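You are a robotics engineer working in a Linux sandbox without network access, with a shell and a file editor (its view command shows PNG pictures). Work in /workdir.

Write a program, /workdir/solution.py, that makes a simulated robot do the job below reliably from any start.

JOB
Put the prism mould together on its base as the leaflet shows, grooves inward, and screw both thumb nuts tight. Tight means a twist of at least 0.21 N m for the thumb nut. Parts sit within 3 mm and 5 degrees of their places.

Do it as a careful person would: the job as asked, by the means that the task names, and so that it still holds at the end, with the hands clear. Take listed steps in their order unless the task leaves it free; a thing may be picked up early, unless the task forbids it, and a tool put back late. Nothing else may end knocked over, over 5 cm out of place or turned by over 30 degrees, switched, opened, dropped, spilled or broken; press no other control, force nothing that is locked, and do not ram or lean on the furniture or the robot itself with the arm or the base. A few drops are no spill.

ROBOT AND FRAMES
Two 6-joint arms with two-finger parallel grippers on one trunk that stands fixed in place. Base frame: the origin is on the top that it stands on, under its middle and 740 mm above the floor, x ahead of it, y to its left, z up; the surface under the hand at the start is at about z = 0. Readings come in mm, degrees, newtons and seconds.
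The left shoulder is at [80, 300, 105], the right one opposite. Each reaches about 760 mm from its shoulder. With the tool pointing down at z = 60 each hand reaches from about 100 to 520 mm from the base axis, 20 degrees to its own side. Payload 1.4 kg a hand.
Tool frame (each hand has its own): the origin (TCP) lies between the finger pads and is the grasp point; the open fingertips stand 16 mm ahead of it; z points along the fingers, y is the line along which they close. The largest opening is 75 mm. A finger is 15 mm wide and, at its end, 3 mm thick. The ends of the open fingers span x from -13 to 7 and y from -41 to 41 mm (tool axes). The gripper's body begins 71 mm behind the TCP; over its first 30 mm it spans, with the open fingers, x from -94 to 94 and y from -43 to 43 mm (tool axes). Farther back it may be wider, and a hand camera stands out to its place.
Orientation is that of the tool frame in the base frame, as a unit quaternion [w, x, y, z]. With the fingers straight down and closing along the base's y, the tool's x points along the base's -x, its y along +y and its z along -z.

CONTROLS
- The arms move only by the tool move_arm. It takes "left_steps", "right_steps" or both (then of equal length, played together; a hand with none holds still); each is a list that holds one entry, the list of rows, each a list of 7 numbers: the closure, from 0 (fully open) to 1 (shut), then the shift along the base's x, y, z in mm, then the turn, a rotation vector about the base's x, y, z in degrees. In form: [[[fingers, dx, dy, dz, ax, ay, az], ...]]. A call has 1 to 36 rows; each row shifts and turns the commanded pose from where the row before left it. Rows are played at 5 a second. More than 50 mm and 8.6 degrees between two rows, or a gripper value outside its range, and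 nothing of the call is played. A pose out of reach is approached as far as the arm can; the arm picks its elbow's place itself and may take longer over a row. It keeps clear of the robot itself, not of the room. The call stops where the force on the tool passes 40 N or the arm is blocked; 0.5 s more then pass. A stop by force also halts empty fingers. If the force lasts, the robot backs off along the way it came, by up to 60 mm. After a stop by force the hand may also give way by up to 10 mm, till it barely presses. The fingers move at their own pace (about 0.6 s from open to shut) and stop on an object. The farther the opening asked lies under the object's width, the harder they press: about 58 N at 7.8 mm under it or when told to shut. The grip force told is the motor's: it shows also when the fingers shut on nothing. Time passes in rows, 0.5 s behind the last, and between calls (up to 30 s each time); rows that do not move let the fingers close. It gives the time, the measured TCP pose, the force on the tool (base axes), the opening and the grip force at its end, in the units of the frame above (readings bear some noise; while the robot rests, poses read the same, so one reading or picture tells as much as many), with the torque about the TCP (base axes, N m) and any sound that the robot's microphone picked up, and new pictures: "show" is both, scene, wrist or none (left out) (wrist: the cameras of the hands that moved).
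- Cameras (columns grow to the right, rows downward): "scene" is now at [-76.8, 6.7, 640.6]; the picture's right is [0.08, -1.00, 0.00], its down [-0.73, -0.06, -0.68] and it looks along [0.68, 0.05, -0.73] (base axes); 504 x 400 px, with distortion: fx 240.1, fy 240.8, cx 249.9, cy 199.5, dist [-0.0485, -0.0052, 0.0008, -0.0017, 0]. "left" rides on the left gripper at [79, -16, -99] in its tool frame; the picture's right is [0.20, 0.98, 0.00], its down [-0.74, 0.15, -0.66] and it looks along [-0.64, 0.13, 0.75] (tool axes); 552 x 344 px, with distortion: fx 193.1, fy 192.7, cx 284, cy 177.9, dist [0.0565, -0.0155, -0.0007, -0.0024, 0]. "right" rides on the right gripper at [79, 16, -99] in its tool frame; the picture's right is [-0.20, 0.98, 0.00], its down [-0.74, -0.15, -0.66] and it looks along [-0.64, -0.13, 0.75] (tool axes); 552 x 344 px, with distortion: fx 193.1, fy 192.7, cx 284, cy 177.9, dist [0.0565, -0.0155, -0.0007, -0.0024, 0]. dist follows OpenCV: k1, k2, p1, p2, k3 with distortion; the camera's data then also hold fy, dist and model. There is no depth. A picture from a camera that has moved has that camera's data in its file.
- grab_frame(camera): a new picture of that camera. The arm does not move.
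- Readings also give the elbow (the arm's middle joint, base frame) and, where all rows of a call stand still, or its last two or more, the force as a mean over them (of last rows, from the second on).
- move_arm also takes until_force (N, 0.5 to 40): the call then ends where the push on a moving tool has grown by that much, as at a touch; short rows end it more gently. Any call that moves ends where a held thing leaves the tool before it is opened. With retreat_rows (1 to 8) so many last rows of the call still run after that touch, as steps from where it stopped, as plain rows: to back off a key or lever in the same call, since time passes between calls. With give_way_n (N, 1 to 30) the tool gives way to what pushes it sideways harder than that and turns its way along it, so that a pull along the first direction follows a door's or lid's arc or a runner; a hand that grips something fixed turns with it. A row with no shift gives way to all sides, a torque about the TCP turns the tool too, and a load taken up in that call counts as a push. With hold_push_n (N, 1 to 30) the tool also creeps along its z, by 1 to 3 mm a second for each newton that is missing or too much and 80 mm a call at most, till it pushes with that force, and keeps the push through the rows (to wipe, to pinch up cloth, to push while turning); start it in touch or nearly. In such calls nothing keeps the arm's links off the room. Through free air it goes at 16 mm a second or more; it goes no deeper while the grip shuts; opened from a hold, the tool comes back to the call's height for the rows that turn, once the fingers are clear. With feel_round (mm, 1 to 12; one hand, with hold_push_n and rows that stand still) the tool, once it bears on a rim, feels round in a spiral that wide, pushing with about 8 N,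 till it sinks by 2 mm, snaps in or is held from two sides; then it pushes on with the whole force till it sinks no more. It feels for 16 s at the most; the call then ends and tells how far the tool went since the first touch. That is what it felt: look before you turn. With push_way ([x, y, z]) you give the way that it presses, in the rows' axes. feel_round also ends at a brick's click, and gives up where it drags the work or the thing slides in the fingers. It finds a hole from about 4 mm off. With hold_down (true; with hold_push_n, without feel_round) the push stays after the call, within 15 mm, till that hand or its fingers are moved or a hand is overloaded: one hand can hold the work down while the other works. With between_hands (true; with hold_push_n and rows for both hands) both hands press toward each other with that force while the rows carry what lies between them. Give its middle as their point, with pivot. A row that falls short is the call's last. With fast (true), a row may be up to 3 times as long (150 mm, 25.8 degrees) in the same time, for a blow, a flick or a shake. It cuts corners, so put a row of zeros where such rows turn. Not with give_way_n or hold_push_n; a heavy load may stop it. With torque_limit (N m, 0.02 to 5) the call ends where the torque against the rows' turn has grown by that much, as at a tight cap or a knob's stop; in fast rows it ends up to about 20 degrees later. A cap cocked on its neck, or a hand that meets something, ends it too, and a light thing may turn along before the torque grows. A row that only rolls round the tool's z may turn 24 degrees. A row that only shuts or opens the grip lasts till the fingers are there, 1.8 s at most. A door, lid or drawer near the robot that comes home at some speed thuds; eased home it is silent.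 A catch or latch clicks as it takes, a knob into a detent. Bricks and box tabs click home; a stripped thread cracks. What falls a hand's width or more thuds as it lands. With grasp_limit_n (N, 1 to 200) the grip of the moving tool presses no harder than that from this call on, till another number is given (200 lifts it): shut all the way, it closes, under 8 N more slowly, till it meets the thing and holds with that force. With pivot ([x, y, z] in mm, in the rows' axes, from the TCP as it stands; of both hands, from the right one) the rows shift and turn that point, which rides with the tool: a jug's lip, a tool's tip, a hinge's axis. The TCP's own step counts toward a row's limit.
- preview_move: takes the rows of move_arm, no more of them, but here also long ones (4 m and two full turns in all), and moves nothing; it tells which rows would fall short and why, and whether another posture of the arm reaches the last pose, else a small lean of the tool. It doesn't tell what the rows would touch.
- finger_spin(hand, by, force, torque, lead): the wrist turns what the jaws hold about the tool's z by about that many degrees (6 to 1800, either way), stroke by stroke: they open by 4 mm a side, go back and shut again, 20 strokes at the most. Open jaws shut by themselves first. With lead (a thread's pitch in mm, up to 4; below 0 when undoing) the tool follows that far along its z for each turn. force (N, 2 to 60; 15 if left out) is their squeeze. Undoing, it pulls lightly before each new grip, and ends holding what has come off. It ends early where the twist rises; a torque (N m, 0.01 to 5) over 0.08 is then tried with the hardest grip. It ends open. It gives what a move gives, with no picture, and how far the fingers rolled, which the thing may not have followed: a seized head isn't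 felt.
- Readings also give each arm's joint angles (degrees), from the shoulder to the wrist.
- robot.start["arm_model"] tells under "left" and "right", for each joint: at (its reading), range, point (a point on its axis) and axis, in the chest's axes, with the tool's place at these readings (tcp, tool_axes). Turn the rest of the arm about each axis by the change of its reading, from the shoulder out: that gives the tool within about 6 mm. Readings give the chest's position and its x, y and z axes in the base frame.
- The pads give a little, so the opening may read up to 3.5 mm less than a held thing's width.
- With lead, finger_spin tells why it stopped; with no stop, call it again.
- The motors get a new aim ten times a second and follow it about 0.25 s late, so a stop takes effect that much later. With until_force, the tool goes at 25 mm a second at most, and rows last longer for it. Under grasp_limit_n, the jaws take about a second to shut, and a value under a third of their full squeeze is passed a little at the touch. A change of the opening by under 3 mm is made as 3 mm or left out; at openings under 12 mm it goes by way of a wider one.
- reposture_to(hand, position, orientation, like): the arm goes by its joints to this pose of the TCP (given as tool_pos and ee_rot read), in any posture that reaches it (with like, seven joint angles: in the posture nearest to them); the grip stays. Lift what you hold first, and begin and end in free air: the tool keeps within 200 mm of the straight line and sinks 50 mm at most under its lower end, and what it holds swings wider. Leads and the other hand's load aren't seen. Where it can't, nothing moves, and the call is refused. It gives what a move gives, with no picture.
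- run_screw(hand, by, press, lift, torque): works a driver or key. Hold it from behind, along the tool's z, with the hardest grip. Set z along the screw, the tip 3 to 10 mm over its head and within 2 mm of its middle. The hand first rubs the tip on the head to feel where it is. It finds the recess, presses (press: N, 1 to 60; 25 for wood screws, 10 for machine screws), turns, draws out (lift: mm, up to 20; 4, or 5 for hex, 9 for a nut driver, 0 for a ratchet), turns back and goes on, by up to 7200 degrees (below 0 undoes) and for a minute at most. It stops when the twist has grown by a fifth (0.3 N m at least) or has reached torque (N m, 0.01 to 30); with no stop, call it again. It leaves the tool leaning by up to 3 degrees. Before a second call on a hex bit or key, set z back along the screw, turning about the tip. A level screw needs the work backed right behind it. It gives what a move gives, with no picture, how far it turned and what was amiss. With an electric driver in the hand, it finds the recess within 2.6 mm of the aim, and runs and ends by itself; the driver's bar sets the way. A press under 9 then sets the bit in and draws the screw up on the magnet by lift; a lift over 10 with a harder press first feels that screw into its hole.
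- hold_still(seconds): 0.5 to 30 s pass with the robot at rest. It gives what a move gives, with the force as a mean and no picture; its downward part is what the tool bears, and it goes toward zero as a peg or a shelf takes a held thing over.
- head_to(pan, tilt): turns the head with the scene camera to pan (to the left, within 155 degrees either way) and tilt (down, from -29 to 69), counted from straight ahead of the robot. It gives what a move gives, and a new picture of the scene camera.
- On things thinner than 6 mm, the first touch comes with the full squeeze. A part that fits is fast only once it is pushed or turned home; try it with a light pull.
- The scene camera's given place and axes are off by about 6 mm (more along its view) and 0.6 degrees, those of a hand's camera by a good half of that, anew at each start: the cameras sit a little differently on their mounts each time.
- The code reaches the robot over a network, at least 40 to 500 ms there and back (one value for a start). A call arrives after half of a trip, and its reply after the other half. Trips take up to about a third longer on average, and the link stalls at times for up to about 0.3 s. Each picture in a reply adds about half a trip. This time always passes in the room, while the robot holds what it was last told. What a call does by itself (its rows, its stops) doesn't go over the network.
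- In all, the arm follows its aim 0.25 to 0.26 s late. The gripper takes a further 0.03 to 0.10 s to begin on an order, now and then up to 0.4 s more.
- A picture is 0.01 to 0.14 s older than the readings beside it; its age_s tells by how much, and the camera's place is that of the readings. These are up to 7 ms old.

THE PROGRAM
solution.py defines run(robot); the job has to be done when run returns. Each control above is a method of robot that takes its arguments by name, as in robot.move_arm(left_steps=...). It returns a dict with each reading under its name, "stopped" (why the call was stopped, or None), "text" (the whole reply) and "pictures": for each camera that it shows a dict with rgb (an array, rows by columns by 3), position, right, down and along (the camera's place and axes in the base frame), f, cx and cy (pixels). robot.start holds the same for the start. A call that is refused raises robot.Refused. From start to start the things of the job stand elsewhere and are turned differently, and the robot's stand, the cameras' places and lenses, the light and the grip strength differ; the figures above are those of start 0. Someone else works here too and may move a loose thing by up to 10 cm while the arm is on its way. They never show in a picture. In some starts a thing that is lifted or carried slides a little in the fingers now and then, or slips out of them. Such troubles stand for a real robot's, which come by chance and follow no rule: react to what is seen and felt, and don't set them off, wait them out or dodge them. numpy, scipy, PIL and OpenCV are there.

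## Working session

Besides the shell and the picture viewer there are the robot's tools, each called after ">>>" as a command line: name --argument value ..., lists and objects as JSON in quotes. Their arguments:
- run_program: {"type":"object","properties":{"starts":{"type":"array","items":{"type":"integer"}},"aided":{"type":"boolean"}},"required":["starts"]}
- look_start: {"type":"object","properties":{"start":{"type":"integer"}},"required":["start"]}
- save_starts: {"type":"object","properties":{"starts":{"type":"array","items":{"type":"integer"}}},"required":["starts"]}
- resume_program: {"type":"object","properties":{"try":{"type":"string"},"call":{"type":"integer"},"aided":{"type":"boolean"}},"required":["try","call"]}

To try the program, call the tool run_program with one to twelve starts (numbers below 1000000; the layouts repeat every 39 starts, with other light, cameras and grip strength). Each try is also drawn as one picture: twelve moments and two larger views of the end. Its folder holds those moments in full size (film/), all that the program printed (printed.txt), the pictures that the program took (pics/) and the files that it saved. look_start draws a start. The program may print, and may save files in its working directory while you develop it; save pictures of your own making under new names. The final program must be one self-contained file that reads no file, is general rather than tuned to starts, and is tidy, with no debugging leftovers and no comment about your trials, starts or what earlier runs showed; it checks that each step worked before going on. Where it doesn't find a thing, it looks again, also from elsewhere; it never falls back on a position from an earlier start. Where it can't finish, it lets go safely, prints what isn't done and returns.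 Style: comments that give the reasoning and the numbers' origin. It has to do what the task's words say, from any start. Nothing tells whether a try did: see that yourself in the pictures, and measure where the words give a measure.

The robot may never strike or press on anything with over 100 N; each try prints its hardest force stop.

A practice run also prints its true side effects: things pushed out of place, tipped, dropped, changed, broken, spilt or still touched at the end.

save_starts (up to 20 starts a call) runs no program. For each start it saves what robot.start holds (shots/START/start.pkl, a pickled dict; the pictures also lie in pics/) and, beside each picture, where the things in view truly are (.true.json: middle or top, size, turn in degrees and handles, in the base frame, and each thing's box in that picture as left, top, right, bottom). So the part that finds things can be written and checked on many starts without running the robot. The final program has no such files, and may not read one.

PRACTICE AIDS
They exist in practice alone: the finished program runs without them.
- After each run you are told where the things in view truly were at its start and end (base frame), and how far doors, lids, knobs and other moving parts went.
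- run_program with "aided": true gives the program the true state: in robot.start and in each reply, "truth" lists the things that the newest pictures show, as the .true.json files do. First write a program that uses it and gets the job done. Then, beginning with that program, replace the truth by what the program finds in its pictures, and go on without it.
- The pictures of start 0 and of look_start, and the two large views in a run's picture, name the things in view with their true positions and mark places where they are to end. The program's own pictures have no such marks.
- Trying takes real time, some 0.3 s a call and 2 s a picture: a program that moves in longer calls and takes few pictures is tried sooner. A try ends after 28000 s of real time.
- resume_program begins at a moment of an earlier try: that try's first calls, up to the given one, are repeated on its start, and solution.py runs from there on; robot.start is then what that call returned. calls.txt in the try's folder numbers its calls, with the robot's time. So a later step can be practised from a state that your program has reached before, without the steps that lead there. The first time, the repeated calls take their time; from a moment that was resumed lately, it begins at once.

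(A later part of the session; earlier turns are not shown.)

```bash
cd /workdir && cat src/c_vision.py
```

```text
# ---------------------------------------------------------------------------- the filter

class Belief:
    """Mean and covariance of everything that is not known exactly."""

    def __init__(self):
        self.x, self.P = np.zeros(0), np.zeros((0, 0))

    def add(self, sigmas):
        n, k = len(self.x), len(sigmas)
        self.x, self.P = np.r_[self.x, np.zeros(k)], np.pad(self.P, (0, k))
        self.loosen(slice(n, n + k), sigmas)
        return slice(n, n + k)

    def loosen(self, slot, sigmas, keep=1.0):
        """Keeps that share of what is known about `slot` and adds new doubt."""
        self.x[slot] *= keep
        self.P[slot, :] *= keep
        self.P[:, slot] *= keep
        self.P[slot, slot] += np.diag(np.square(sigmas))

    def posterior(self, H, weight, value):
        """Mean and covariance if H @ (x - self.x) were measured as `value`."""
        HW = H.T * weight
        P = np.linalg.solve(np.eye(len(self.x)) + self.P @ (HW @ H), self.P)
        return self.x + P @ (HW @ value), (P + P.T) / 2


class Thing:
    """A part or camera with an uncertain pose in its parent: the world (None), a hand or the base."""

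    def __init__(self, belief, kind, anchor, sigmas, parent=None, shape=None):
        self.belief, self.kind, self.anchor, self.parent = belief, kind, anchor, parent
        self.shape = shape or SHAPES.get(kind)
        self.slot = belief.add(sigmas)
        self.match, self.marks = 0.0, 0     # how well and with how many points the last picture showed it

    def frame(self, x):
        """Its pose in the world for state x, and how that moves with x (as a twist at the origin)."""
        above, G = self.parent.frame(x) if self.parent else (np.eye(4), np.zeros((6, len(x))))
        T = above @ nudge(self.anchor, x[self.slot])
        G[:, self.slot] += twist_map(T[:3, 3], above[:3, :3])
        return T, G

    @property
    def pose(self):
        return self.frame(self.belief.x)[0]

    @property
    def local(self):
        return nudge(self.anchor, self.belief.x[self.slot])

    def put(self, anchor, sigmas, parent=None):
        """Forgets the old pose for a new one."""
        self.anchor, self.parent = anchor, parent
        self.belief.loosen(self.slot, sigmas, keep=0)

    def hand_over(self, parent, sigmas):
        """Lets it ride with a new parent from here on, keeping what is known of their relation."""
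        b = self.belief
        T, G = self.frame(b.x)
        above, G_above = parent.frame(b.x) if parent else (np.eye(4), 0)
        F = np.eye(len(b.x))
        F[self.slot] = inv(twist_map(T[:3, 3], above[:3, :3])) @ (G - G_above)
        b.P, b.x[self.slot] = F @ b.P @ F.T, 0
        self.anchor, self.parent = inv(above) @ T, parent
        b.loosen(self.slot, sigmas)

    def constrain(self, local, sigmas):
        """Tells the filter that contact holds it at this pose in its parent, to within `sigmas`."""
        b = self.belief
        b.x, b.P = b.posterior(np.eye(len(b.x))[self.slot], np.power(sigmas, -2.0), step_between(self.local, local))


# ---------------------------------------------------------------------------- matching edges

def hidden_by(boxes, eye, points):
    """Which points lie behind one of the boxes (shrunk a little, so that their own edges show)."""
    rays = points - eye
    rays = 1 / np.where(np.abs(rays) < 1e-9, 1e-9, rays)[:, None]
    t0, t1 = (boxes[:, 0] + 0.45 - eye) * rays, (boxes[:, 1] - 0.45 - eye) * rays
    enter, leave = np.minimum(t0, t1).max(2), np.maximum(t0, t1).min(2)
    return ((enter < leave) & (enter < 1) & (leave > 0)).any(1)


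def edge_strength(gradient, change):
    """The expected change counts in full; any other change counts less, since light varies."""
    size = norm(gradient, axis=-1)
    return np.where(change.any(-1), np.maximum((gradient * change).sum(-1), 0.35 * size), size)


class Marks:
    """The edge points that a picture should show: owner, edge, world point, pixel, normal, change."""

    def __init__(self, **columns):
        self.__dict__.update(columns)

    def __len__(self):
        return len(self.owner)

    def only(self, which):
        return Marks(**{name: column[which] for name, column in vars(self).items()})


Fit = namedtuple('Fit', 'x P marks trust score')


class View:
    """One picture, with the camera that took it and the things that may be in it."""

    def __init__(self, picture, camera, things):
        self.camera, self.things, self.belief = camera, things, camera.belief
        self.focal = np.array([picture['f'], picture['fy']])
        self.centre = np.array([picture['cx'], picture['cy']]) - 0.5    # pixel centres are integers here
        self.dist = picture['dist']
        self.rgb = picture['rgb']
        r, g, b = cv2.split(cv2.GaussianBlur(self.rgb.astype(np.float32), (0, 0), 0.5))
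        self.channels = np.dstack([(r + g + b) / 3, 2 * g - r - b, b - r])
        smooth = cv2.GaussianBlur(self.channels, (0, 0), 0.8)
        self.du, self.dv = cv2.Sobel(smooth, -1, 1, 0) / 4, cv2.Sobel(smooth, -1, 0, 1) / 4
        self.blocked, self.maps = np.zeros(self.rgb.shape[:2], np.uint8), {}

    def project(self, points):
        """Pixels of points in camera axes; those far outside the lens model land off the picture."""
        depth = np.maximum(points[..., 2], 1e-3)
        x, y = points[..., 0] / depth, points[..., 1] / depth
        k1, k2, p1, p2, _ = self.dist
        r = np.minimum(x * x + y * y, 3.6)
        gain = 1 + r * (k1 + r * k2)
        u, v = x * gain + 2 * p1 * x * y + p2 * (r + 2 * x * x), y * gain + p1 * (r + 2 * y * y) + 2 * p2 * x * y
        return np.clip(np.stack([u, v], -1), -20, 20) * self.focal + self.centre

    def block(self, points, margin):
        """Leaves out the part of the picture that a convex piece (in camera axes) covers."""
        outline = cv2.convexHull(self.project(points).round().astype(np.int32))
        cv2.fillConvexPoly(self.blocked, outline, 1)
        cv2.polylines(self.blocked, [outline], True, 1, 2 * margin + 1)

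    def free(self, pixels):
        height, width = self.blocked.shape
        u, v = np.moveaxis(pixels.round().astype(int), -1, 0)
        inside = (u > 3) & (u < width - 4) & (v > 4) & (v < height - 4)
        return inside & (self.blocked[v.clip(0, height - 1), u.clip(0, width - 1)] == 0)

    def marks(self, wanted, x, spacing=3.0):
        """The visible edge points of the wanted things for state x, about `spacing` pixels apart."""
        eye = self.camera.frame(x)[0]
        poses = {thing: thing.frame(x)[0] for thing in {*self.things, *wanted}}
        columns = []
        for i, thing in enumerate(wanted):
            s, T = thing.shape, inv(eye) @ poses[thing]
            sight = inv(T)[:3, 3] - s.point
            side = np.cross(s.along, sight)
            side /= norm(side, axis=1, keepdims=True) + 1e-9
            level = np.cross(side, s.along) / norm(s.along, axis=1, keepdims=True)
            sine = np.minimum(np.abs(s.radius) / ((sight * level).sum(1) + 1e-9), 0.99)[:, None]
            point = s.point + s.radius[:, None] * side * np.sqrt(1 - sine ** 2) + np.abs(s.radius)[:, None] * sine * level
            pixel = self.project(carry(T, point))
            along = self.project(carry(T, point + s.along)) - pixel
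            length = norm(along, axis=1) + 1e-9
            normal = along[:, ::-1] * (-1, 1) / length[:, None]
            normal[((self.project(carry(T, point + 0.1 * s.inward)) - pixel) * normal).sum(1) < 0] *= -1
            keep = ~s.face.any(1) | ((s.face * sight).sum(1) > 0.08 * norm(sight, axis=1))
            keep &= np.arange(len(pixel)) * 0.618 % 1 < length / spacing      # thins them out evenly
            if thing.kind != 'fingers':
                keep &= self.free(pixel)
            # Edges against the floor have shadows and mirror images beside them.
            slack = np.hypot(0.2, (s.slack + 0.25 * ~s.change.any(1) * (s.radius == 0)) * self.focal[0] / norm(sight, axis=1))
            columns.append([c[keep] for c in (np.full(len(pixel), i), s.edge + 1000 * i,
                                              carry(poses[thing], point), pixel, normal, s.change, slack)])
        m = Marks(**dict(zip(('owner', 'edge', 'point', 'pixel', 'normal', 'change', 'slack'),
                             map(np.concatenate, zip(*columns)))))
        for thing in self.things:
            back = inv(poses[thing])
            m = m.only(~hidden_by(thing.shape.boxes, carry(back, eye[:3, 3]), carry(back, m.point)))
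        return m

    def slopes(self, wanted, m, x):
        """How far each mark moves along its normal, in pixels, per unit of the state."""
        eye, G_eye = self.camera.frame(x)
        g = np.stack([((self.project(carry(inv(eye), m.point + 0.01 * e)) - m.pixel) * m.normal).sum(1) / 0.01
                      for e in np.eye(3)], 1)
        rows, H = np.c_[g, np.cross(m.point, g) * RAD], np.zeros((len(m), len(x)))
        for i, thing in enumerate(wanted):
            H[m.owner == i] = rows[m.owner == i] @ (thing.frame(x)[1] - G_eye)
        return H

    def edges(self, m, reach):
        """Offsets and strengths of the four clearest edges along each mark's normal."""
        offsets = np.arange(-reach - 1.5, reach + 1.6, 0.5)
        profile = 0
        for k in (-1, 0, 1):
            at = m.pixel[:, None] + offsets[:, None] * m.normal[:, None] + k * (m.normal[:, None, ::-1] * (-1, 1))
            profile += cv2.remap(self.channels, at.astype(np.float32), None, cv2.INTER_CUBIC,
                                 borderMode=cv2.BORDER_REPLICATE) / 3
        g = edge_strength((profile[:, 4:] + profile[:, 3:-1] - profile[:, 1:-3] - profile[:, :-4]) / 3,
                          m.change[:, None])
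        before, here, after = g[:, :-2], g[:, 1:-1], g[:, 2:]
        peak = np.where((here > before) & (here >= after) & (here > 2), here, 0)
        where = offsets[3:-3] + np.clip(0.25 * (before - after) / np.minimum(before - 2 * here + after, -1e-6), -1, 1)
        best = np.argsort(-peak, 1)[:, :4]
        return np.take_along_axis(where, best, 1), np.take_along_axis(peak, best, 1)

    def fit(self, wanted, x, reaches):
        """Pulls the things' edges onto the picture's, from ever closer, starting at state x."""
        b = self.belief
        for reach in reaches:
            m = self.marks(wanted, x)
            if not len(m):
                return Fit(b.x, b.P, m, np.zeros(0), 0.0)
            H, start, each = self.slopes(wanted, m, x), x, np.arange(len(m))
            offset, strength = self.edges(m, reach)
            merit = strength ** 2 / (strength ** 2 + 25) * (strength / (strength.max(1, keepdims=True) + 1e-6)) ** 0.7
            for width in (reach / 2, reach / 3, reach / 3.5):
                score = merit * np.exp(-0.5 * ((offset - (H @ (x - start))[:, None]) / width) ** 2)
                pick = score.argmax(1)
                trust = score[each, pick] / (score[each, pick] + 0.1)
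                # A point is good to 0.3 px, but a whole edge can be off by its slack, however long it is.
                weight = trust / (0.3 ** 2 + m.slack ** 2 * np.bincount(m.edge, trust)[m.edge]) / max(1, width) ** 2
                value = offset[each, pick] + H @ (start - b.x)
                x, P = b.posterior(H, weight, value)
        moved = H @ (x - b.x)
        surprise = moved * weight @ (value - moved)     # the squared distance from the belief, in its sigmas
        return Fit(x, P, m, trust, (trust - 0.3).sum() - 0.25 * surprise)

    def guesses(self, group, count):
        """States to start a fit from: the best of a grid over what is most in doubt. Also that doubt in pixels."""
        b = self.belief
        m = self.marks(group, b.x)
        m = m.only(slice(None, None, 1 + len(m) // 250))
        if len(m) < 8:
            return [b.x], 0.0
        values, vectors = np.linalg.eigh(b.P)
        root = vectors * np.sqrt(np.maximum(values, 0))
        slopes = self.slopes(group, m, b.x) @ root
        ways = np.linalg.svd(slopes, full_matrices=False)[2][:4]
        # Sliding along a bar moves only a few marks, so the spread is taken from those that move most.
        spread = np.percentile(np.abs(slopes @ ways.T), 92, axis=0) + 1e-6
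        if spread.max() < 1.2:
            return [b.x], spread.max()
        pitch = 2.0
        while np.prod(2 * (3 * spread // pitch) + 1) > 12000:
            pitch *= 1.15
        grid = np.array(list(itertools.product(*(np.arange(-n, n + 1) for n in 3 * spread // pitch))))
        grid = grid[norm(grid * pitch / spread, axis=1) < 3.6]
        steps = grid * pitch / spread @ ways @ root.T

        eye, G_eye = self.camera.frame(b.x)
        pivot = m.point.mean(0)
        move = steps @ (inv(twist_map(pivot)) @ (group[0].frame(b.x)[1] - G_eye)).T
        moved = (m.point - pivot) @ turn(move[:, 3:]).transpose(0, 2, 1) + pivot + move[:, None, :3]
        u, v = np.moveaxis(self.project(carry(inv(eye), moved)).round().astype(int), -1, 0)
        u, v = u.clip(0, self.rgb.shape[1] - 1), v.clip(0, self.rgb.shape[0] - 1)
        sector = np.round(np.arctan2(m.normal[:, 1], m.normal[:, 0]) / (np.pi / 8)) % 16
        groups, group = np.unique(np.c_[np.where(m.change.any(1), sector, sector % 8), m.change], axis=0, return_inverse=True)
        score = np.zeros(len(steps))
        for k, key in enumerate(groups):
            near = cv2.GaussianBlur(self.clear_edges(*key), (0, 0), 0.7 * pitch)
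            score += near[v[:, group.ravel() == k], u[:, group.ravel() == k]].sum(1)
        chosen = []
        for _ in range(count):
            chosen.append(score.argmax())
            score[np.abs(grid - grid[chosen[-1]]).max(1) < 2.5] = -1
        return [b.x + steps[k] for k in dict.fromkeys(chosen)], spread.max()

    def clear_edges(self, sector, *change):
        """A map, 0 to 1, of the edges whose normal points into that sixteenth of the circle."""
        if (sector, change) not in self.maps:
            c, s = np.float32([np.cos(sector * np.pi / 8), np.sin(sector * np.pi / 8)])
            across, along = c * self.du + s * self.dv, c * self.dv - s * self.du
            clear = np.maximum(edge_strength(across, np.float32(change)) - norm(along, axis=2), 0)
            self.maps[sector, change] = cv2.dilate(clear ** 2 / (clear ** 2 + 50) * (1 - self.blocked), np.ones((3, 3)))
        return self.maps[sector, change]

    def best_fit(self, group):
        starts, doubt = self.guesses(group, 5)
        reaches = (8, 5, 3, 2) if doubt > 12 else (5, 3, 2) if doubt > 1.2 else (3, 2)
        return max((self.fit(group, x, reaches) for x in starts), key=lambda fit: fit.score)

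    def correct(self, groups, jolts=(), enough=0.45):
        """Corrects the belief by the groups of things whose edges are found; gives the things in these.

        A group moves with its first thing. `jolts` tells, for such things as may have been pushed or
        have slid, by how much that might be.
        """
        b, found = self.belief, []
        x, P = b.x.copy(), b.P.copy()
        # Which edge is which gets settled group by group, best seen first; then all count together.
        for group in sorted(groups, key=lambda g: -len(self.marks(g, x)) * (1 + 3 * (g[0].kind == 'base'))):
            first = group[0]
            fit, jolt = self.best_fit(group), np.zeros(6)
            if first in jolts:
                calm = b.P.copy()
                b.loosen(first.slot, jolts[first])
                other, b.P = self.best_fit(group), calm
                if other.score > fit.score + 3 + 0.02 * len(fit.marks):
                    print('      jolt', first.kind, other.x[first.slot] - b.x[first.slot], round(fit.score, 1), round(other.score, 1))
                    fit, jolt = other, jolts[first]
            for i, thing in enumerate(group):
                trust = fit.trust[fit.marks.owner == i]
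                thing.marks, thing.match = len(trust), trust.sum() / max(len(trust), 1)
            if len(fit.marks) >= 12 and fit.trust.mean() > enough:
                found += group
                b.x, b.P = fit.x.copy(), fit.P.copy()
                P[first.slot, first.slot] += np.diag(np.square(jolt))
        start, b.x, b.P = b.x, x, P
        if found:
            b.x, b.P = self.fit(found, start, (2.5, 2))[:2]
        return found
```

```bash
cd /workdir && cat src/d_arm.py
```

```text
# ---------------------------------------------------------------------------- the arms

JOINTS = [0, 1, 3, 4, 5, 6]     # the third of the seven joint readings is a dummy
SHOULDER, WRIST = 1, 3          # pitch joints; the wrist's limit bounds the reach with fingers down
NO_LOAD = np.zeros(3), 0.0      # centre in tool axes, weight in newtons


class Arm:
    """One arm: where its tool truly is, and how to get it to a true pose in spite of its friction."""

    # Per joint, from comparing readings with pictures of the base.
    OFFSET = (0.8, 0.8, 1.2, 3.0, 3.0, 2.5)             # spread of the constant reading errors
    WANDER = np.array([0.05, 0.06, 0.08, 0.12, 0.12, 0.12])      # the part that changes with posture
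    FLEX = np.array([0.47, 0.08, 0.02, 0.11, 0.08, 0.11])        # share of its lag that the reading doesn't show
    FRICTION = (0.55, 1.3, 1.1, 0.8, 0.85, 0.65)        # how far a moving joint trails its aim
    STICTION = np.array([0.15, 0.5, 0.4, 0.4, 0.25, 0.2])       # a shorter step may not break it loose
    COMPLIANCE = np.array([0.7, 0.7, 0.65, 7, 7.5, 7])  # degrees that it yields to a load of 1 N m

    def __init__(self, robot, name, belief):
        self.robot, self.name, self.belief = robot, name, belief
        start = robot.start
        model, chest = start['arm_model'][name], np.array(start['chest position'])
        self.home, self.range = np.array(model['at'])[JOINTS], np.array(model['range'])[JOINTS]
        self.points, self.axes = np.array(model['point'])[JOINTS] + chest, np.array(model['axis'])[JOINTS]
        self.axes /= norm(self.axes, axis=1, keepdims=True)
        self.home_pose = pose(np.array(model['tcp']) + chest, turn(turn_vector(np.array(model['tool_axes']).T)))
        self.side = np.sign(self.points[0, 1])
        self.clockwise = np.sign(self.axes[5] @ self.home_pose[:3, 2])      # the sense of the last joint

        self.offset, self.shift = belief.add(self.OFFSET), belief.add((10, 10, 8))
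        self.sag, self.flex = belief.add((0.4, 0.4, 0.4)), belief.add((0.05, 0.02, 0.02, 0.03, 0.03, 0.03))
        self.wander = belief.add(self.WANDER)

        self.reading = self.aim = self.read_joints(start)
        self.joints, self.lag = self.reading, np.zeros(6)
        self.opening, self.closure = start[name + '_grip_width'], 0.0
        self.held, self.load, self.idle_twist = None, NO_LOAD, 0.1
        # A joint rests anywhere in a band about its aim. Its middle and half width are learnt on the way.
        self.band = np.c_[np.zeros(6), self.FRICTION]
        self.band_doubt = np.tile(np.diag([0.2 ** 2, 0.2 ** 2]), (6, 1, 1))

        mount = inv(self.read_pose(start)) @ camera_pose(start['pictures'][name])
        self.camera = Thing(belief, 'camera', mount, (3.3, 2.2, 3.3, 0.3, 0.3, 0.3), self)
        self.fingers = Thing(belief, 'fingers', np.eye(4), np.zeros(6), self, finger_shape(np.sign(mount[1, 3])))

    # ---- kinematics

    def forward(self, q):
        """Tool poses for a stack of joint angles, and their Jacobians at the tool."""
        q = np.atleast_2d(q)
        R, p = np.tile(np.eye(3), (len(q), 1, 1)), np.zeros((len(q), 3))
        points, axes = [], []
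        for point, axis, angle in zip(self.points, self.axes, (q - self.home).T):
            points.append(R @ point + p)
            axes.append(R @ axis)
            R = R @ turn(np.outer(angle, axis))
            p = points[-1] - R @ point
        T = np.tile(np.eye(4), (len(q), 1, 1))
        T[:, :3, :3], T[:, :3, 3] = R @ self.home_pose[:3, :3], R @ self.home_pose[:3, 3] + p
        axes, levers = np.stack(axes, 2), T[:, :3, 3:] - np.stack(points, 2)
        return T, np.concatenate([np.cross(axes, levers, axis=1) * RAD, axes], 1)

    def inverse(self, goals, q, lean=False):
        """Joint angles for a stack of poses. With `lean`, the tool tilts where the wrist would hit its limit."""
        q = np.tile(q, (len(goals), 1)) if np.ndim(q) == 1 else q.copy()
        for _ in range(40):
            T, J = self.forward(q)
            error = np.c_[goals[:, :3, 3] - T[:, :3, 3], turn_vector(goals[:, :3, :3] @ T[:, :3, :3].transpose(0, 2, 1))]
            step = np.linalg.solve(J, error[..., None])[..., 0]
            if lean:
                way = np.linalg.solve(J, np.c_[np.zeros((len(q), 3)), J[:, 3:, WRIST]][..., None])[..., 0]
                excess = q[:, WRIST] + step[:, WRIST] - self.limits()[WRIST, 1] - self.errors(self.belief.x, q)[:, WRIST] + 0.5
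                step -= way * (np.maximum(excess, 0) / way[:, WRIST])[:, None]
            q += step * np.minimum(1, 15 / (np.abs(step).max(1, keepdims=True) + 1e-9))
            if np.abs(step).max() < 2e-3:
                break
        return q

    def limits(self):
        """The robot refuses aims within 2 degrees of a limit, and the aim runs ahead by the friction."""
        return self.range + (3.8, -3.8)

    def weight_levers(self, q):
        """Lever of the hand's weight about the three pitch joints, in units of 300 mm."""
        return self.forward(q)[1][:, 2, 1:4] / (300 * RAD)

    def errors(self, x, q):
        """True joint angles minus `joints`, for a stack of postures."""
        errors = np.tile(x[self.offset] + x[self.wander] + x[self.flex] * self.lag, (len(np.atleast_2d(q)), 1))
        errors[:, 1:4] += x[self.sag] * self.weight_levers(q)
        return errors

    def frame(self, x):
        """The tool's true pose for state x, and how that moves with x (see Thing.frame)."""
        (T,), (J,) = self.forward(self.joints + self.errors(x, self.joints))
        T[:3, 3] += x[self.shift]
        J, G = twist_map(T[:3, 3]) @ J, np.zeros((6, len(x)))
        G[:, self.offset] = G[:, self.wander] = J
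        G[:, self.flex], G[:, self.sag] = J * self.lag, J[:, 1:4] * self.weight_levers(self.joints)
        G[:3, self.shift] = np.eye(3)
        return T, G

    @property
    def pose(self):
        return self.frame(self.belief.x)[0]

    def joints_for(self, poses, lean=False):
        """The values of `joints` that put the tool truly at these poses."""
        x = self.belief.x
        q = self.inverse(pose(-x[self.shift]) @ np.array(poses), self.joints, lean)
        q[:, 5] = (q[:, 5] + 180) % 360 - 180
        return q - self.errors(x, q)

    def poses_at(self, q):
        return pose(self.belief.x[self.shift]) @ self.forward(q + self.errors(self.belief.x, q))[0]

    def room(self, poses):
        """For each pose, how many degrees the joint nearest to its limit has left (negative: out of reach)."""
        q, limits = self.joints_for(poses), self.limits()
        room = np.minimum(q - limits[:, 0], limits[:, 1] - q).min(1)
        return np.where(norm((self.poses_at(q) - poses)[:, :3, 3], axis=1) < 1, room, -99)

    # ---- readings

    def read_pose(self, reply):
        w, *xyz = reply[self.name + '_ee_rot']
        return pose(reply[self.name + '_tool_pos'], Rotation.from_quat([*xyz, w]).as_matrix())

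    def read_joints(self, reply):
        """Joint readings come in steps of 0.1 degrees, 0.7 mm at the tool; the pose reading refines them."""
        q = np.array(reply[self.name + '_joint angles'])[JOINTS]
        (T,), (J,) = self.forward(q)
        return q + np.linalg.solve(J.T @ J + np.eye(6), J.T @ step_between(T, self.read_pose(reply)))

    def take_in(self, reply):
        self.reply, self.opening = reply, reply[self.name + '_grip_width']
        self.reading = self.read_joints(reply)
        lag = self.reading - self.aim
        joints = self.reading + self.FLEX * lag
        keep = np.exp(-norm(joints - self.joints) / 50)
        jolt = np.hypot(0.01, 0.06 * np.minimum(np.abs(lag - self.lag), 1))
        self.belief.loosen(self.wander, np.hypot(self.WANDER * np.sqrt(1 - keep ** 2), jolt), keep)
        self.band_doubt += np.diag([0.02 ** 2 + (1 - keep) * 0.15 ** 2, 0.01 ** 2 + (1 - keep) * 0.07 ** 2])
        self.joints, self.lag = joints, lag

    def middle(self, q):
        """For a stack of postures, how far from them the aim must lie to carry the load and push no way."""
        T, J = self.forward(q)
        centre, weight = self.load
        lift = J[:, 2] / RAD + np.cross(J[:, 3:].transpose(0, 2, 1), (T[:, :3, :3] @ centre)[:, None])[..., 2]
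        return self.band[:, 0] + self.COMPLIANCE * weight * lift / 1000

    def learn_band(self, heading, shortfall):
        """A joint that has just moved freely has stopped at the trailing edge of its band."""
        for j in np.flatnonzero(heading):
            h, P = np.array([1, heading[j]]), self.band_doubt[j]
            gain = P @ h / (h @ P @ h + 0.13 ** 2)
            self.band[j] += gain * np.clip(shortfall[j], -0.7, 0.7)
            self.band_doubt[j] = P - np.outer(gain, h @ P)

    # ---- moving

    def send(self, aims, rest=1, **options):
        """Plays joint aims as rows of move_arm. Gives False if the robot stopped on the way."""
        poses, rows = self.forward(np.array([self.aim, *aims]))[0], []
        for a, b in zip(poses, poses[1:]):
            step = step_between(a, b)
            n = int(max(norm(step[:3]) / 48, norm(step[3:]) / 8.3)) + 1      # a row may be 50 mm, 8.6 degrees
            rows += [[self.closure, *(step / n).tolist()]] * n
        rows += [[self.closure, 0, 0, 0, 0, 0, 0]] * rest
        for i in range(0, len(rows), 36):
            reply = self.robot.move_arm(**{self.name + '_steps': [rows[i:i + 36]]}, **options)
            if reply['stopped'] or 'short' in reply['text']:
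                print('STOP', self.name, reply['stopped'], reply[self.name + '_torque'], reply[self.name + '_joint angles'])
                self.find_aim(reply)
                return False
        self.aim = aims[-1] if len(aims) else self.aim
        self.take_in(reply)
        return True

    def find_aim(self, reply):
        """After a stop the robot's aim isn't known, so it is set anew to where the arm stands."""
        self.aim = self.read_joints(reply) + self.band[:, 0]
        self.aim = self.aim.clip(*(self.range + (2.5, -2.5)).T)
        T = self.forward(self.aim)[0][0]
        *xyz, w = Rotation.from_matrix(T[:3, :3]).as_quat().tolist()
        self.take_in(self.robot.reposture_to(hand=self.name, position=T[:3, 3].tolist(), orientation=[w, *xyz],
                                             like=reply[self.name + '_joint angles']))

    def follow(self, path, free=True, **options):
        """Leads the joints along `path`, aiming ahead of each by its friction.

        A joint left at the edge of its band slips on later, so in `free` air the aim ends in the middle.
        """
        start = at = turned_at = self.joints
        heading, aims = np.zeros(6), []
        for q, middle in zip(path, self.middle(np.array(path))):
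            way = np.where(np.abs(q - at) > 0.02, np.sign(q - at), 0)
            turned_at = np.where(way * heading < 0, at, turned_at)
            heading, at = np.where(way, way, heading), np.where(way, q, at)
            aims.append(at + middle + heading * self.band[:, 1])
        aims += [aims[-1]] + [at + middle] * free
        done = self.send(np.clip(aims, *(self.range + (2.2, -2.2)).T), rest=0, **options)
        if done and free:
            moved = np.abs(at - turned_at) > np.where(turned_at == start, self.STICTION, 0.45)
            self.learn_band(heading * moved, at - self.joints)
        self.last = at - start, at - self.joints
        return done

    def line(self, start, goal, speed):
        """Joint angles along a straight line between two true poses."""
        step = step_between(start, goal)
        return self.joints_for([nudge(start, step * u) for u in easing(max(norm(step[:3]), 4 * norm(step[3:])), speed)], True)

    def swing(self, start, goal, speed):
        """Joint angles between two true poses, each joint turning evenly, so none passes its limit."""
        a, b = self.joints_for([start, goal], True)
        return a + np.outer(easing(np.max(np.abs(b - a) * (6, 6, 6, 4, 4, 4)), speed), b - a)

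    def move(self, goal, speed=100.0, free=True):
        return self.follow(self.line(self.pose, goal, speed), free)

    def inch(self, goal, point, reach, hover, tolerance):
        """A short move after which `sink` would take `point` (tool axes) exactly where `goal` puts it.

        Friction makes every joint that is set moving stop about 0.1 degrees off, so only those are
        moved that gain more than they risk. `reach` is how far the load sticks out from the point.
        Gives False, without moving, if that is so within `tolerance` at about `hover` above the goal.
        """
        wanted, J = self.joints_for([goal], True)[0] - self.joints, self.jacobian(point)
        sideways = (J - np.outer(J[:, SHOULDER], J[2] / J[2, SHOULDER])) * np.c_[[1, 1, 0, 0.5, 0.5, 0.05 + reach * RAD]]
        best, lowest = np.zeros(6), norm(sideways @ wanted) ** 2
        if lowest > tolerance ** 2:
            lowest = np.inf
            for chosen in map(np.array, itertools.product((False, True), repeat=6)):
                if chosen.any() and not chosen[SHOULDER]:
                    step = np.zeros(6)
                    step[chosen] = np.linalg.lstsq(sideways[:, chosen], sideways @ wanted, rcond=None)[0]
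                    cost = norm(sideways @ (wanted - step)) ** 2 + norm(sideways * chosen * np.hypot(0.1, 0.04 * step)) ** 2
                    if cost < lowest and step[WRIST] <= max(self.limits()[WRIST, 1] - self.joints[WRIST], 0):
                        best, lowest = step, cost
        too_low = hover - J[2] @ (best - wanted)
        if abs(too_low) > 2:
            best[SHOULDER] = too_low / J[2, SHOULDER]
        if best.any():
            # A step too short to break a joint loose gets a run-up.
            run_up = self.joints - np.sign(best) * 0.5 * (np.abs(best) < self.STICTION)
            self.follow([run_up] * (2 if (run_up != self.joints).any() else 0) + [self.joints + best / 2, self.joints + best])
        return bool(best.any())

    def sink(self, point, depth):
        """Lowers `point` by the shoulder alone: however that joint sticks and slips, the way is the same."""
        step = np.eye(6)[SHOULDER] * -depth / self.jacobian(point)[2, SHOULDER]
        self.follow(self.joints + np.outer((0.25, 0.5, 0.75, 1), step), free=False)

    def roll(self, angle):
        """Turns the aim clockwise about the fingers, leaving their push on what they hold as it is."""
        self.send(self.inverse(self.forward(self.aim)[0] @ upright(yaw=angle), self.aim))

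    def twist(self):
        """The clockwise torque, in N m, that the hand is read to exert about the vertical."""
        return self.reply[self.name + '_torque'][2]

    def jacobian(self, point):
        (T,), (J,) = self.forward(self.joints)
        return np.vstack([J[:3] + np.cross(J[3:].T, T[:3, :3] @ point).T * RAD, J[3:]])

    def picture(self):
        """A picture from the hand's camera, with readings of the same moment."""
        reply = self.robot.move_arm(show='wrist', **{self.name + '_steps': [[[self.closure, 0, 0, 0, 0, 0, 0]]]})
        self.take_in(reply)
        return reply['pictures'][self.name]

    def relax(self):
        """Moves the aim to the middle of the band, so that the arm neither creeps nor pushes."""
        self.send(self.joints + self.middle(self.joints), rest=0)

    def set_opening(self, opening, **options):
        self.closure = float(np.clip(1 - opening / FULL_OPENING, 0, 1))
        self.send([], rest=2, **options)


def camera_pose(picture):
    return pose(picture['position'], turn(turn_vector(np.c_[picture['right'], picture['down'], picture['along']])))



def easing(length, speed):
    """Shares of a way, one for each row of 0.2 s, that start and end gently."""
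    n = int(np.ceil(length / (0.2 * speed) * 1.3 + 0.01))
    u = np.arange(1, n + 1) / n
    return u - 0.5 * np.sin(2 * np.pi * u) / (2 * np.pi)
```

```bash
cd /workdir && cat src/f_job.py
```

```text
# ---------------------------------------------------------------------------- ways to hold a part

def grip(x, y, z, yaw, lean):
    """A tool pose in a part's frame; `lean` tilts the hand toward its camera's side."""
    return upright(x, y, z, yaw) @ FINGERS_DOWN @ pose(rotation=turn((0, -lean, 0)))


def bar_grips(shifts, leans, x=0.0, top=WALL_HEIGHT, yaws=(0,)):
    """Grips across a bar, 8 mm under its top and shifted along it toward the camera, with costs."""
    return [(upright(x, yaw=yaw) @ grip(-shift, 0, top - 8, 0, lean), cost + abs(lean - leans[0]) / 10)
            for yaw in yaws for shift, cost in shifts.items() for lean in leans]


class Handling:
    def __init__(self, weight, width, spare, grips, turns, entry, end=(0, 0, 0)):
        self.weight = weight    # from how far it pulls the arm down
        self.width = width      # between the pads
        self.spare = spare      # room left on each side while the fingers go down over it
        self.grips = grips      # tool poses in the part's frame, with costs
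        self.turns = turns      # turns about its upright axis that leave it the same
        self.entry = entry      # how far above its seat it meets what guides it
        self.end = end          # one of the two points of its underside that have to go in


ANY_TURN = range(0, 360, 10)
HANDLING = {
    # The fingers must pass beside the stud, so a plate is held 17 mm past its middle.
    'plate': Handling(7.2, 12, 9, bar_grips({-17: 0, 45: 4}, (0, -5, 5, 10, 15, 20), yaws=(0, 180)), [0], FENCE_TOP - BASE_TOP, (95, 0, 0)),
    # Held toward the camera, a wall shows it the end that goes into the groove.
    'wall': Handling(5.2, 10, 9, bar_grips({20: 0, 10: 0.5, 30: 0.5, 0: 1.5}, (5, 0, 10, 15, 20, 25, 30)), [0, 180], WALL_HEIGHT, (83, 0, 0)),
    'hopper': Handling(5.5, 5, 9, bar_grips({15: 0, 0: 0.5, 30: 1}, (20, 10, 15, 25, 30, 35, 40), 25, HOPPER_HEIGHT, (90, -90)),
                       [0, 180], STUD_TOP - BASE_TOP - WALL_HEIGHT, (0, STUD_Y, 0)),
    # The fingertips stand 16 mm ahead of the tool's origin, so they end 3 mm above a ring's underside.
    'collar': Handling(0.5, 22, 8, [(grip(0, 0, 20, 0, lean), lean / 10) for lean in (0, 10, 20)], ANY_TURN,
                       STUD_TOP - BASE_TOP - WALL_HEIGHT - EAR_HEIGHT),
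    'nut': Handling(0.7, 27.5, 8, [(grip(0, 0, 19, 0, 0), 0)], ANY_TURN,
                    STUD_TOP - BASE_TOP - WALL_HEIGHT - EAR_HEIGHT - COLLAR_HEIGHT - THREAD),
}

# What may have happened to a thing since it was last seen (see View.correct).
PUSHED = (6, 6, 0, 0, 0, 3)             # on the table
SLID = (4, 0.1, 4, 0.3, 4, 0.3)         # between the pads, in tool axes
SHIFTED = (4, 2, 3, 1.5, 2, 1)          # on the base
TWIST = 0.33            # N m above what is read while the nut runs free: the 0.21 asked, and room for error
ROUND_NUT = 44.0        # the opening at which the fingers go round a nut
NUT_SEAT = BASE_TOP + WALL_HEIGHT + EAR_HEIGHT + COLLAR_HEIGHT
SCREWED = (0, 0, 3, 0, 0, 0)            # on a stud
PLAY = (0.6, 0.6, 0.02, 0.1, 0.1, 0.3)  # what a seat leaves open


# ---------------------------------------------------------------------------- the job

class Job:
    def __init__(self, robot):
        self.robot, self.belief, self.things = robot, Belief(), []
        self.left, self.right = self.arms = [Arm(robot, name, self.belief) for name in ('left', 'right')]
        self.placed, self.out = {}, set(self.arms)      # parts by step; arms that are not parked
        for arm in self.arms:
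            View(robot.start['pictures'][arm.name], arm.camera, []).correct([[arm.fingers]])

    def parts(self, kind):
        return [thing for thing in self.things if thing.kind == kind]

    # ---- seeing

    def view(self, arm):
        view = View(arm.picture(), arm.camera, self.things)
        for piece in gripper_pieces(arm.opening):
            view.block(carry(inv(arm.camera.local), piece), 3)
        return view

    def look(self, arm, jolts=()):
        """Takes a picture with this hand and corrects the belief; gives the things that it showed."""
        for thing in self.things:
            if thing.parent is None:
                self.belief.loosen(thing.slot, (0.05, 0.05, 0, 0, 0, 0.02))
        mould = [self.base, *self.placed.values()]
        groups = [mould] + [[thing] for thing in self.things if thing not in mould]
        groups = [group for group in groups if norm(group[0].pose[:2, 3] - arm.pose[:2, 3]) < 160 + 40 * (group is mould)]
        if arm.opening > FULL_OPENING - 0.6 and arm.closure == 0:
            groups.append([arm.fingers])
        return self.view(arm).correct(groups, jolts)

    def see(self, arm, jolts):
        """A look that has to show all these things."""
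        found = self.look(arm, jolts)
        for thing in jolts:
            if thing not in found or thing.marks > 15 and thing.match < 0.45:
                raise Trouble(f'the {thing.kind} is not where it was expected')

    # ---- keeping clear

    def clearance(self, arm, poses, opening, without=None, load=None):
        """Distance, at each tool pose, between the hand (with its load) and the other parts' edges."""
        housing = carry(arm.camera.local, corners((-21, 21), (-21, 21), (-25, 0)))
        pieces = gripper_pieces(opening) + [housing]
        if load:
            pieces += [carry(load.local, corners(*box.T)) for box in load.shape.boxes]
        hulls = [np.unique(ConvexHull(piece).equations.round(3), axis=0) for piece in pieces]
        others = [thing for thing in self.things if thing not in (without, load)]
        points = np.vstack([np.zeros((0, 3))] + [carry(thing.pose, thing.shape.point[::2]) for thing in others])
        radii = np.concatenate([[]] + [np.abs(thing.shape.radius[::2]) for thing in others])
        result = []
        for T in poses:
            near = norm(points - T[:3, 3], axis=1) < 190
            local = carry(inv(T), points[near])
            result.append(min(((local @ hull[:, :3].T + hull[:, 3]).max(1) - radii[near]).min(initial=99) for hull in hulls))
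        return np.array(result)

    def travel(self, arm, goal):
        """Goes up, across and down to `goal`, as low as leaves 15 mm of room on the way across."""
        start = arm.pose
        for height in np.arange(max(start[2, 3], goal[2, 3]), 260, 10):
            a, b = lifted(start, height - start[2, 3]), lifted(goal, height - goal[2, 3])
            across = arm.swing(a, b, 200)
            if self.clearance(arm, arm.poses_at(across), arm.opening, load=arm.held).min() > 15:
                break
        self.out.add(arm)
        arm.follow([*arm.line(start, a, 100), *across, *arm.line(b, goal, 100)])

    def park(self, *arms):
        """Swings the hands out to their own sides, where they hide nothing and are in no one's way."""
        for arm in arms:
            if arm in self.out:
                outward = pose(arm.points[0] * (1, 1, 0)) @ upright(yaw=45 * arm.side)
                self.travel(arm, outward @ upright(215, 0, 135) @ FINGERS_DOWN)
                self.out.remove(arm)

    def other(self, arm):
        return self.right if arm is self.left else self.left

    # ---- choosing a grip

    def strain(self, arm, part, poses, rise, opening):
        """Cost of working at each tool pose: joints near their limits, the hand near other things."""
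        poses = np.array(poses)
        room = np.minimum(arm.room(poses), arm.room(lifted(poses, rise)))
        cost = np.maximum(4 - room, 0) + 10 * np.maximum(-room, 0)
        gap = self.clearance(arm, poses[room > -6], opening, without=part)
        cost[room > -6] += 0.5 * np.maximum(6 - gap, 0) + 5 * np.maximum(1.5 - gap, 0)
        return cost + np.abs(arm.joints_for(poses)[:, 5]) / 100

    def choose(self, arm, part, goal, rise):
        """The grip, and the turns of the part and of its goal, with which both ends are easiest."""
        how, costs = HANDLING[part.kind], []
        for T, up, spare in ((part.pose, 45, how.spare), (goal, rise, 3)):
            poses = [T @ upright(yaw=yaw) @ hold for hold, _ in how.grips for yaw in how.turns]
            costs.append(self.strain(arm, part, poses, up, how.width + 2 * spare).reshape(len(how.grips), -1))
        total = costs[0].min(1) + costs[1].min(1) + [cost for _, cost in how.grips]
        k = total.argmin()
        print('choose', arm.name, part.kind, k, costs[0][k].min(), costs[1][k].min())
        return Plan(total[k], arm, how.grips[k][0], how.turns[costs[0][k].argmin()], how.turns[costs[1][k].argmin()])

    # ---- picking up

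    def grasp(self, arm, part, force=200):
        arm.set_opening(0, grasp_limit_n=force)
        print('  closed', arm.opening, arm.reply[arm.name + '_grip_force'])
        if not -4 < arm.opening - HANDLING[part.kind].width < 2:
            raise Trouble(f'the fingers closed to {arm.opening:.0f} mm on the {part.kind}')

    def pick(self, part, plan):
        how, arm, hold = HANDLING[part.kind], plan.arm, plan.hold
        part.anchor = part.anchor @ upright(yaw=plan.pick_turn)
        over = part.shape.boxes[:, 1, 2].max() - hold[2, 3] + 16       # puts the fingertips level with its top
        self.park(self.other(arm))
        arm.closure = 0.0
        self.travel(arm, lifted(part.pose @ hold, over + 35))
        self.see(arm, {part: PUSHED})
        arm.closure = 1 - (how.width + 2 * how.spare) / FULL_OPENING
        arm.move(lifted(part.pose @ hold, over + 6), speed=60)
        self.see(arm, {part: PUSHED})
        arm.move(part.pose @ hold, speed=50)
        self.see(arm, {part: PUSHED})
        for _ in range(4):
            if not arm.inch(part.pose @ hold, np.zeros(3), 40, hover=0, tolerance=1.0):
                break
        print('  grasp miss', step_between(arm.pose, part.pose @ hold))
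        self.grasp(arm, part)
        # The pads centre it and square it up; along them it stays as it stood.
        part.hand_over(arm, (0.4, 3, 0.3, 2, 0.3, 2))
        part.constrain(inv(hold), (99, 0.3, 99, 0.6, 99, 0.4))
        arm.held, arm.load = part, (carry(part.local, (0, 0, part.shape.boxes[:, 1, 2].max() / 2)), how.weight)
        arm.band_doubt[:, 0, 0] += (0.03 * how.weight) ** 2
        arm.move(lifted(arm.pose, 25), speed=50)
        self.see(arm, {part: SLID})
        print('  held', step_between(inv(hold), part.local), arm.reply[arm.name + '_force'])

    # ---- putting down

    def heights(self, part, goal):
        """How far the two ends of the part's underside are above their places."""
        ends = np.outer((1, -1), HANDLING[part.kind].end)
        return (carry(part.pose, ends) - carry(goal, ends))[:, 2]

    def over(self, arm, goal, height):
        """The tool pose that has the held part at `height` above its goal."""
        return lifted(goal, height) @ inv(arm.held.local)

    def line_up(self, arm, goal, entry):
        """Inches the held part over the mouth of its seat; gives how far that shifted it."""
        part, before = arm.held, arm.held.pose
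        for tolerance in (0.5, 0.5, 0.5, 0.6, 0.6, 0.7, 0.7, 0.8, 0.9, 1.0):
            if not arm.inch(self.over(arm, goal, entry), part.local[:3, 3], norm(HANDLING[part.kind].end), 5, tolerance):
                break
            print('     inch', step_between(lifted(goal, entry), part.pose), 'step', arm.last[0], 'short', arm.last[1])
        return norm(step_between(before, part.pose)[:3])

    def insert(self, arm, part, seat):
        """Lowers the held part into its seat, a function that gives its pose on the base."""
        how = HANDLING[part.kind]
        jolts = {self.base: PUSHED, part: SLID}

        def goal():
            return self.base.pose @ seat()

        aside = upright(15, -12 * np.sign(seat()[1, 3])) if part.kind == 'plate' else np.eye(4)
        self.travel(arm, self.over(arm, self.base.pose @ aside @ seat(), how.entry + 28))
        self.belief.loosen(part.slot, (0.7, 0.1, 0.7, 0.2, 0.7, 0.1))
        self.see(arm, jolts)
        arm.move(self.over(arm, goal(), how.entry + 7), speed=40)
        for attempt in range(5):
            for _ in range(4):
                self.see(arm, jolts)
                print('  align', step_between(lifted(goal(), how.entry), part.pose), 'short', arm.last[1])
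                if self.line_up(arm, goal(), how.entry) < 3:
                    break
            arm.sink(part.local[:3, 3], self.heights(part, goal()).mean() - how.entry + 4)
            print('  touch', step_between(lifted(goal(), how.entry), part.pose))
            arm.move(self.over(arm, goal(), how.entry - 13), speed=25, free=False)
            self.belief.loosen(self.base.slot, (0.3, 0.3, 0, 0, 0, 0.1))
            self.belief.loosen(part.slot, (0.3, 0.1, 0.3, 0.3, 0.5, 0.2))
            self.see(arm, jolts)
            print('  entered', self.heights(part, goal()) - how.entry, step_between(goal(), part.pose), arm.reply[arm.name + '_force'])
            if self.heights(part, goal()).max() < how.entry - 4.5:
                break
            arm.move(self.over(arm, goal(), how.entry + 8), speed=40, free=False)
            arm.relax()
        else:
            raise Trouble(f'the {part.kind} does not go in')
        for depth in (4, 10, 18):
            arm.move(self.over(arm, goal(), -depth), speed=40, free=False)
            print('  down', self.heights(part, goal()), step_between(goal(), part.pose), arm.reply[arm.name + '_force'])
            if self.heights(part, goal()).max() < 2:
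                break
        self.belief.loosen(self.base.slot, (0.5, 0.5, 0, 0, 0, 0.2))
        self.let_go(arm)
        part.put(seat(), PLAY, self.base)
        self.see(arm, {self.base: PUSHED, part: SHIFTED})
        print('  placed', step_between(seat(), part.local), part.match)

    def let_go(self, arm):
        part = arm.held
        part.hand_over(None, (0.5, 0.5, 0.5, 0.5, 0.5, 0.3))
        arm.held, arm.load = None, NO_LOAD
        arm.relax()
        arm.set_opening(HANDLING[part.kind].width + 8)
        arm.band_doubt[:, 0, 0] += (0.03 * HANDLING[part.kind].weight) ** 2
        arm.move(lifted(arm.pose, 35), speed=50)

    def set_down(self, arm, spot):
        """Stands the held part on the table."""
        part = arm.held
        self.travel(arm, self.over(arm, spot, 25))
        self.see(arm, {part: SLID})
        arm.move(self.over(arm, spot, 5), speed=40)
        arm.move(self.over(arm, spot, -3), speed=20, free=False)
        print('  set down', step_between(spot, part.pose))
        self.let_go(arm)
        part.put(upright(*part.pose[:2, 3], spot[2, 3], yaw_of(part.pose)), (2, 2, 0.02, 0.01, 0.01, 1))

    # ---- screwing

    def arc(self, arm, nut, step=7.5):
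        """Joint angles, `step` degrees apart, for the longest clockwise turn that the hand can make about a nut."""
        centre = upright(*nut.pose[:2, 3], NUT_SEAT + 18)
        poses = np.array([centre @ upright(yaw=yaw) @ FINGERS_DOWN for yaw in np.arange(0, 360, step)])
        q, fits = arm.joints_for(poses), arm.room(poses) > 0.5
        order = np.argsort(arm.clockwise * q[:, 5])
        runs = [list(run) for ok, run in itertools.groupby(order, lambda i: fits[i]) if ok]
        path = q[max(runs, key=len, default=[])]
        if len(path) * step < 45:
            raise Trouble('a nut is out of reach')
        return path

    def reach_round(self, arm, nut):
        """Puts the open fingers round a nut on its stud."""
        arm.closure = 1 - ROUND_NUT / FULL_OPENING
        self.park(self.other(arm))
        self.travel(arm, lifted(arm.poses_at(self.arc(arm, nut)[:1])[0], 35))
        self.see(arm, {self.base: PUSHED, nut: SCREWED})
        arm.move(arm.poses_at(self.arc(arm, nut)[:1])[0], speed=40)

    def wind_back(self, arm, nut):
        """Takes the open fingers round the nut to where a stroke begins, and centres them."""
        path = self.arc(arm, nut)
        arm.follow([*path[arm.clockwise * (path[:, 5] - arm.joints[5]) < 0][::-1], path[0]])
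        self.see(arm, {self.base: PUSHED, nut: SCREWED})
        for _ in range(3):
            if not arm.inch(arm.poses_at(self.arc(arm, nut)[:1])[0], np.zeros(3), 0, hover=0, tolerance=1.5):
                break
        print('  stroke', len(path), 'nut', nut.local[2, 3], 'off', step_between(arm.pose, nut.pose)[:3])

    def end_stroke(self, arm, nut, start):
        """Lets go of the nut, which has followed the last joint since that stood at `start`; gives the angle."""
        angle = arm.clockwise * (arm.joints[5] - start)
        nut.anchor = lifted(nut.anchor, -angle / 360 * PITCH)
        self.belief.loosen(nut.slot, (0.05, 0.05, 0.2, 0, 0, 0))
        arm.closure = 1 - ROUND_NUT / FULL_OPENING
        arm.relax()
        return angle

    def run_down(self, arm, nut):
        """Screws a nut down to just above its collar.

        Tightened alone, it would tip the hopper about the end plate and lift the other ear off.
        """
        self.reach_round(arm, nut)
        idle = []
        for _ in range(40):
            self.wind_back(arm, nut)
            left = nut.local[2, 3] - NUT_SEAT - 0.8
            if left < 0.2:
                arm.idle_twist = np.median(idle or [arm.idle_twist])
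                return
            if len(idle) > 6 and left > THREAD - 2:
                break
            self.grasp(arm, nut, 20)
            start = arm.joints[5]
            if arm.follow(self.arc(arm, nut)[:int(left / PITCH * 360 / 7.5) + 1], free=False, torque_limit=0.3):
                idle.append(arm.twist())
            print('    w', arm.opening, arm.reply[arm.name + '_force'], arm.reply[arm.name + '_torque'], arm.lag)
            self.end_stroke(arm, nut, start)
        raise Trouble('a nut does not go down its thread')

    def tighten(self, arm, nut):
        """Turns a nut till it resists, then on in small steps till it takes the twist; gives the angle."""
        turned = 0
        for _ in range(8):
            self.wind_back(arm, nut)
            self.grasp(arm, nut)
            start, twist = arm.joints[5], 0
            # The stop comes a quarter of a second late, so this is slow; 15 degrees are kept for the steps.
            arm.follow(self.arc(arm, nut, 2.5)[:-6], free=False, torque_limit=0.3)
            for k in range(9):
                arm.roll(1.5)       # the soft wrist makes 0.15 N m of that
                twist = arm.twist() - arm.idle_twist
                print('    twist', twist, arm.lag, arm.joints[5])
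                if twist > TWIST or k >= 3 and twist < 0.08:
                    break
            turned += self.end_stroke(arm, nut, start)
            if twist > TWIST:
                arm.move(lifted(arm.pose, 35), speed=50)
                if abs(nut.local[2, 3] - NUT_SEAT) > 2.5:
                    raise Trouble('a nut has jammed before reaching its collar')
                return turned
        raise Trouble('a nut does not get tight')

    # ---- the steps

    def seat(self, step):
        """Where the part of this step belongs, in the base's frame."""
        kind, where = step
        if kind == 'plate':         # its grooves, on its -y side, face the middle
            return upright(0, where * PLATE_Y, BASE_TOP, 90 - 90 * where)
        if kind == 'wall':          # between the grooves' floors, as the plates truly stand in their holders
            a, b = (carry(self.placed['plate', side].local, (where * side, -2, 0)) for side in (1, -1))
            return upright(*(a + b)[:2] / 2, BASE_TOP, np.arctan2(a[1] - b[1], a[0] - b[0]) / RAD)
        below = {'hopper': 0, 'collar': EAR_HEIGHT, 'nut': EAR_HEIGHT + COLLAR_HEIGHT + THREAD}[kind]
        return upright(0, where * STUD_Y, BASE_TOP + WALL_HEIGHT + below)

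    def fetch(self, step):
        """Picks up a part for this step with a hand that can also put it in; gives the plan."""
        kind, _ = step
        goal, rise = self.base.pose @ self.seat(step), HANDLING[kind].entry + 12
        loose = [part for part in self.parts(kind) if part not in self.placed.values()]
        part = min(loose, key=lambda part: norm(part.pose[:2, 3] - goal[:2, 3]))
        plan = min((self.choose(arm, part, goal, rise) for arm in self.arms), key=lambda plan: plan.cost)
        if plan.cost > 12:      # neither hand reaches both the part and its seat: pass it on by way of the table
            spot = upright(105, -30)
            giver = self.left if part.pose[1, 3] > 0 else self.right
            plan = self.choose(giver, part, spot, 30)
            self.pick(part, plan)
            self.set_down(giver, spot @ upright(yaw=plan.seat_turn))
            plan = self.choose(self.other(giver), part, goal, rise)
        self.pick(part, plan)
        return part, plan

    def do(self, step):
        print('STEP', step)
        part, plan = self.fetch(step)
        self.insert(plan.arm, part, lambda: self.seat(step) @ upright(yaw=plan.seat_turn))
        self.placed[step] = part
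        if part.kind == 'nut':
            self.run_down(self.left if step[1] > 0 else self.right, part)

    def assemble(self):
        if not self.things:
            self.survey()
            self.base = self.parts('base')[0]
            for arm in (self.right, self.left):
                self.park(self.other(arm))
                self.travel(arm, lifted(self.base.pose @ upright(-30, 60 * arm.side) @ FINGERS_DOWN, 135))
                self.see(arm, {self.base: PUSHED})
        for step in STEPS:
            if step not in self.placed:
                self.do(step)
        for arm, side in ((self.left, 1), (self.right, -1), (self.left, 1)):
            if self.out != {arm} or arm.pose[2, 3] > NUT_SEAT + 30:
                self.reach_round(arm, self.placed['nut', side])
            print('TIGHT', side, self.tighten(arm, self.placed['nut', side]))
        self.park(*self.arms)


Plan = namedtuple('Plan', 'cost arm hold pick_turn seat_turn')
STEPS = [('plate', 1), ('plate', -1), *(('wall', x) for x in GROOVES[::-1]), ('hopper', 0),
         ('collar', -1), ('collar', 1), ('nut', -1), ('nut', 1)]


def run(robot):
    Job(robot).assemble()
```

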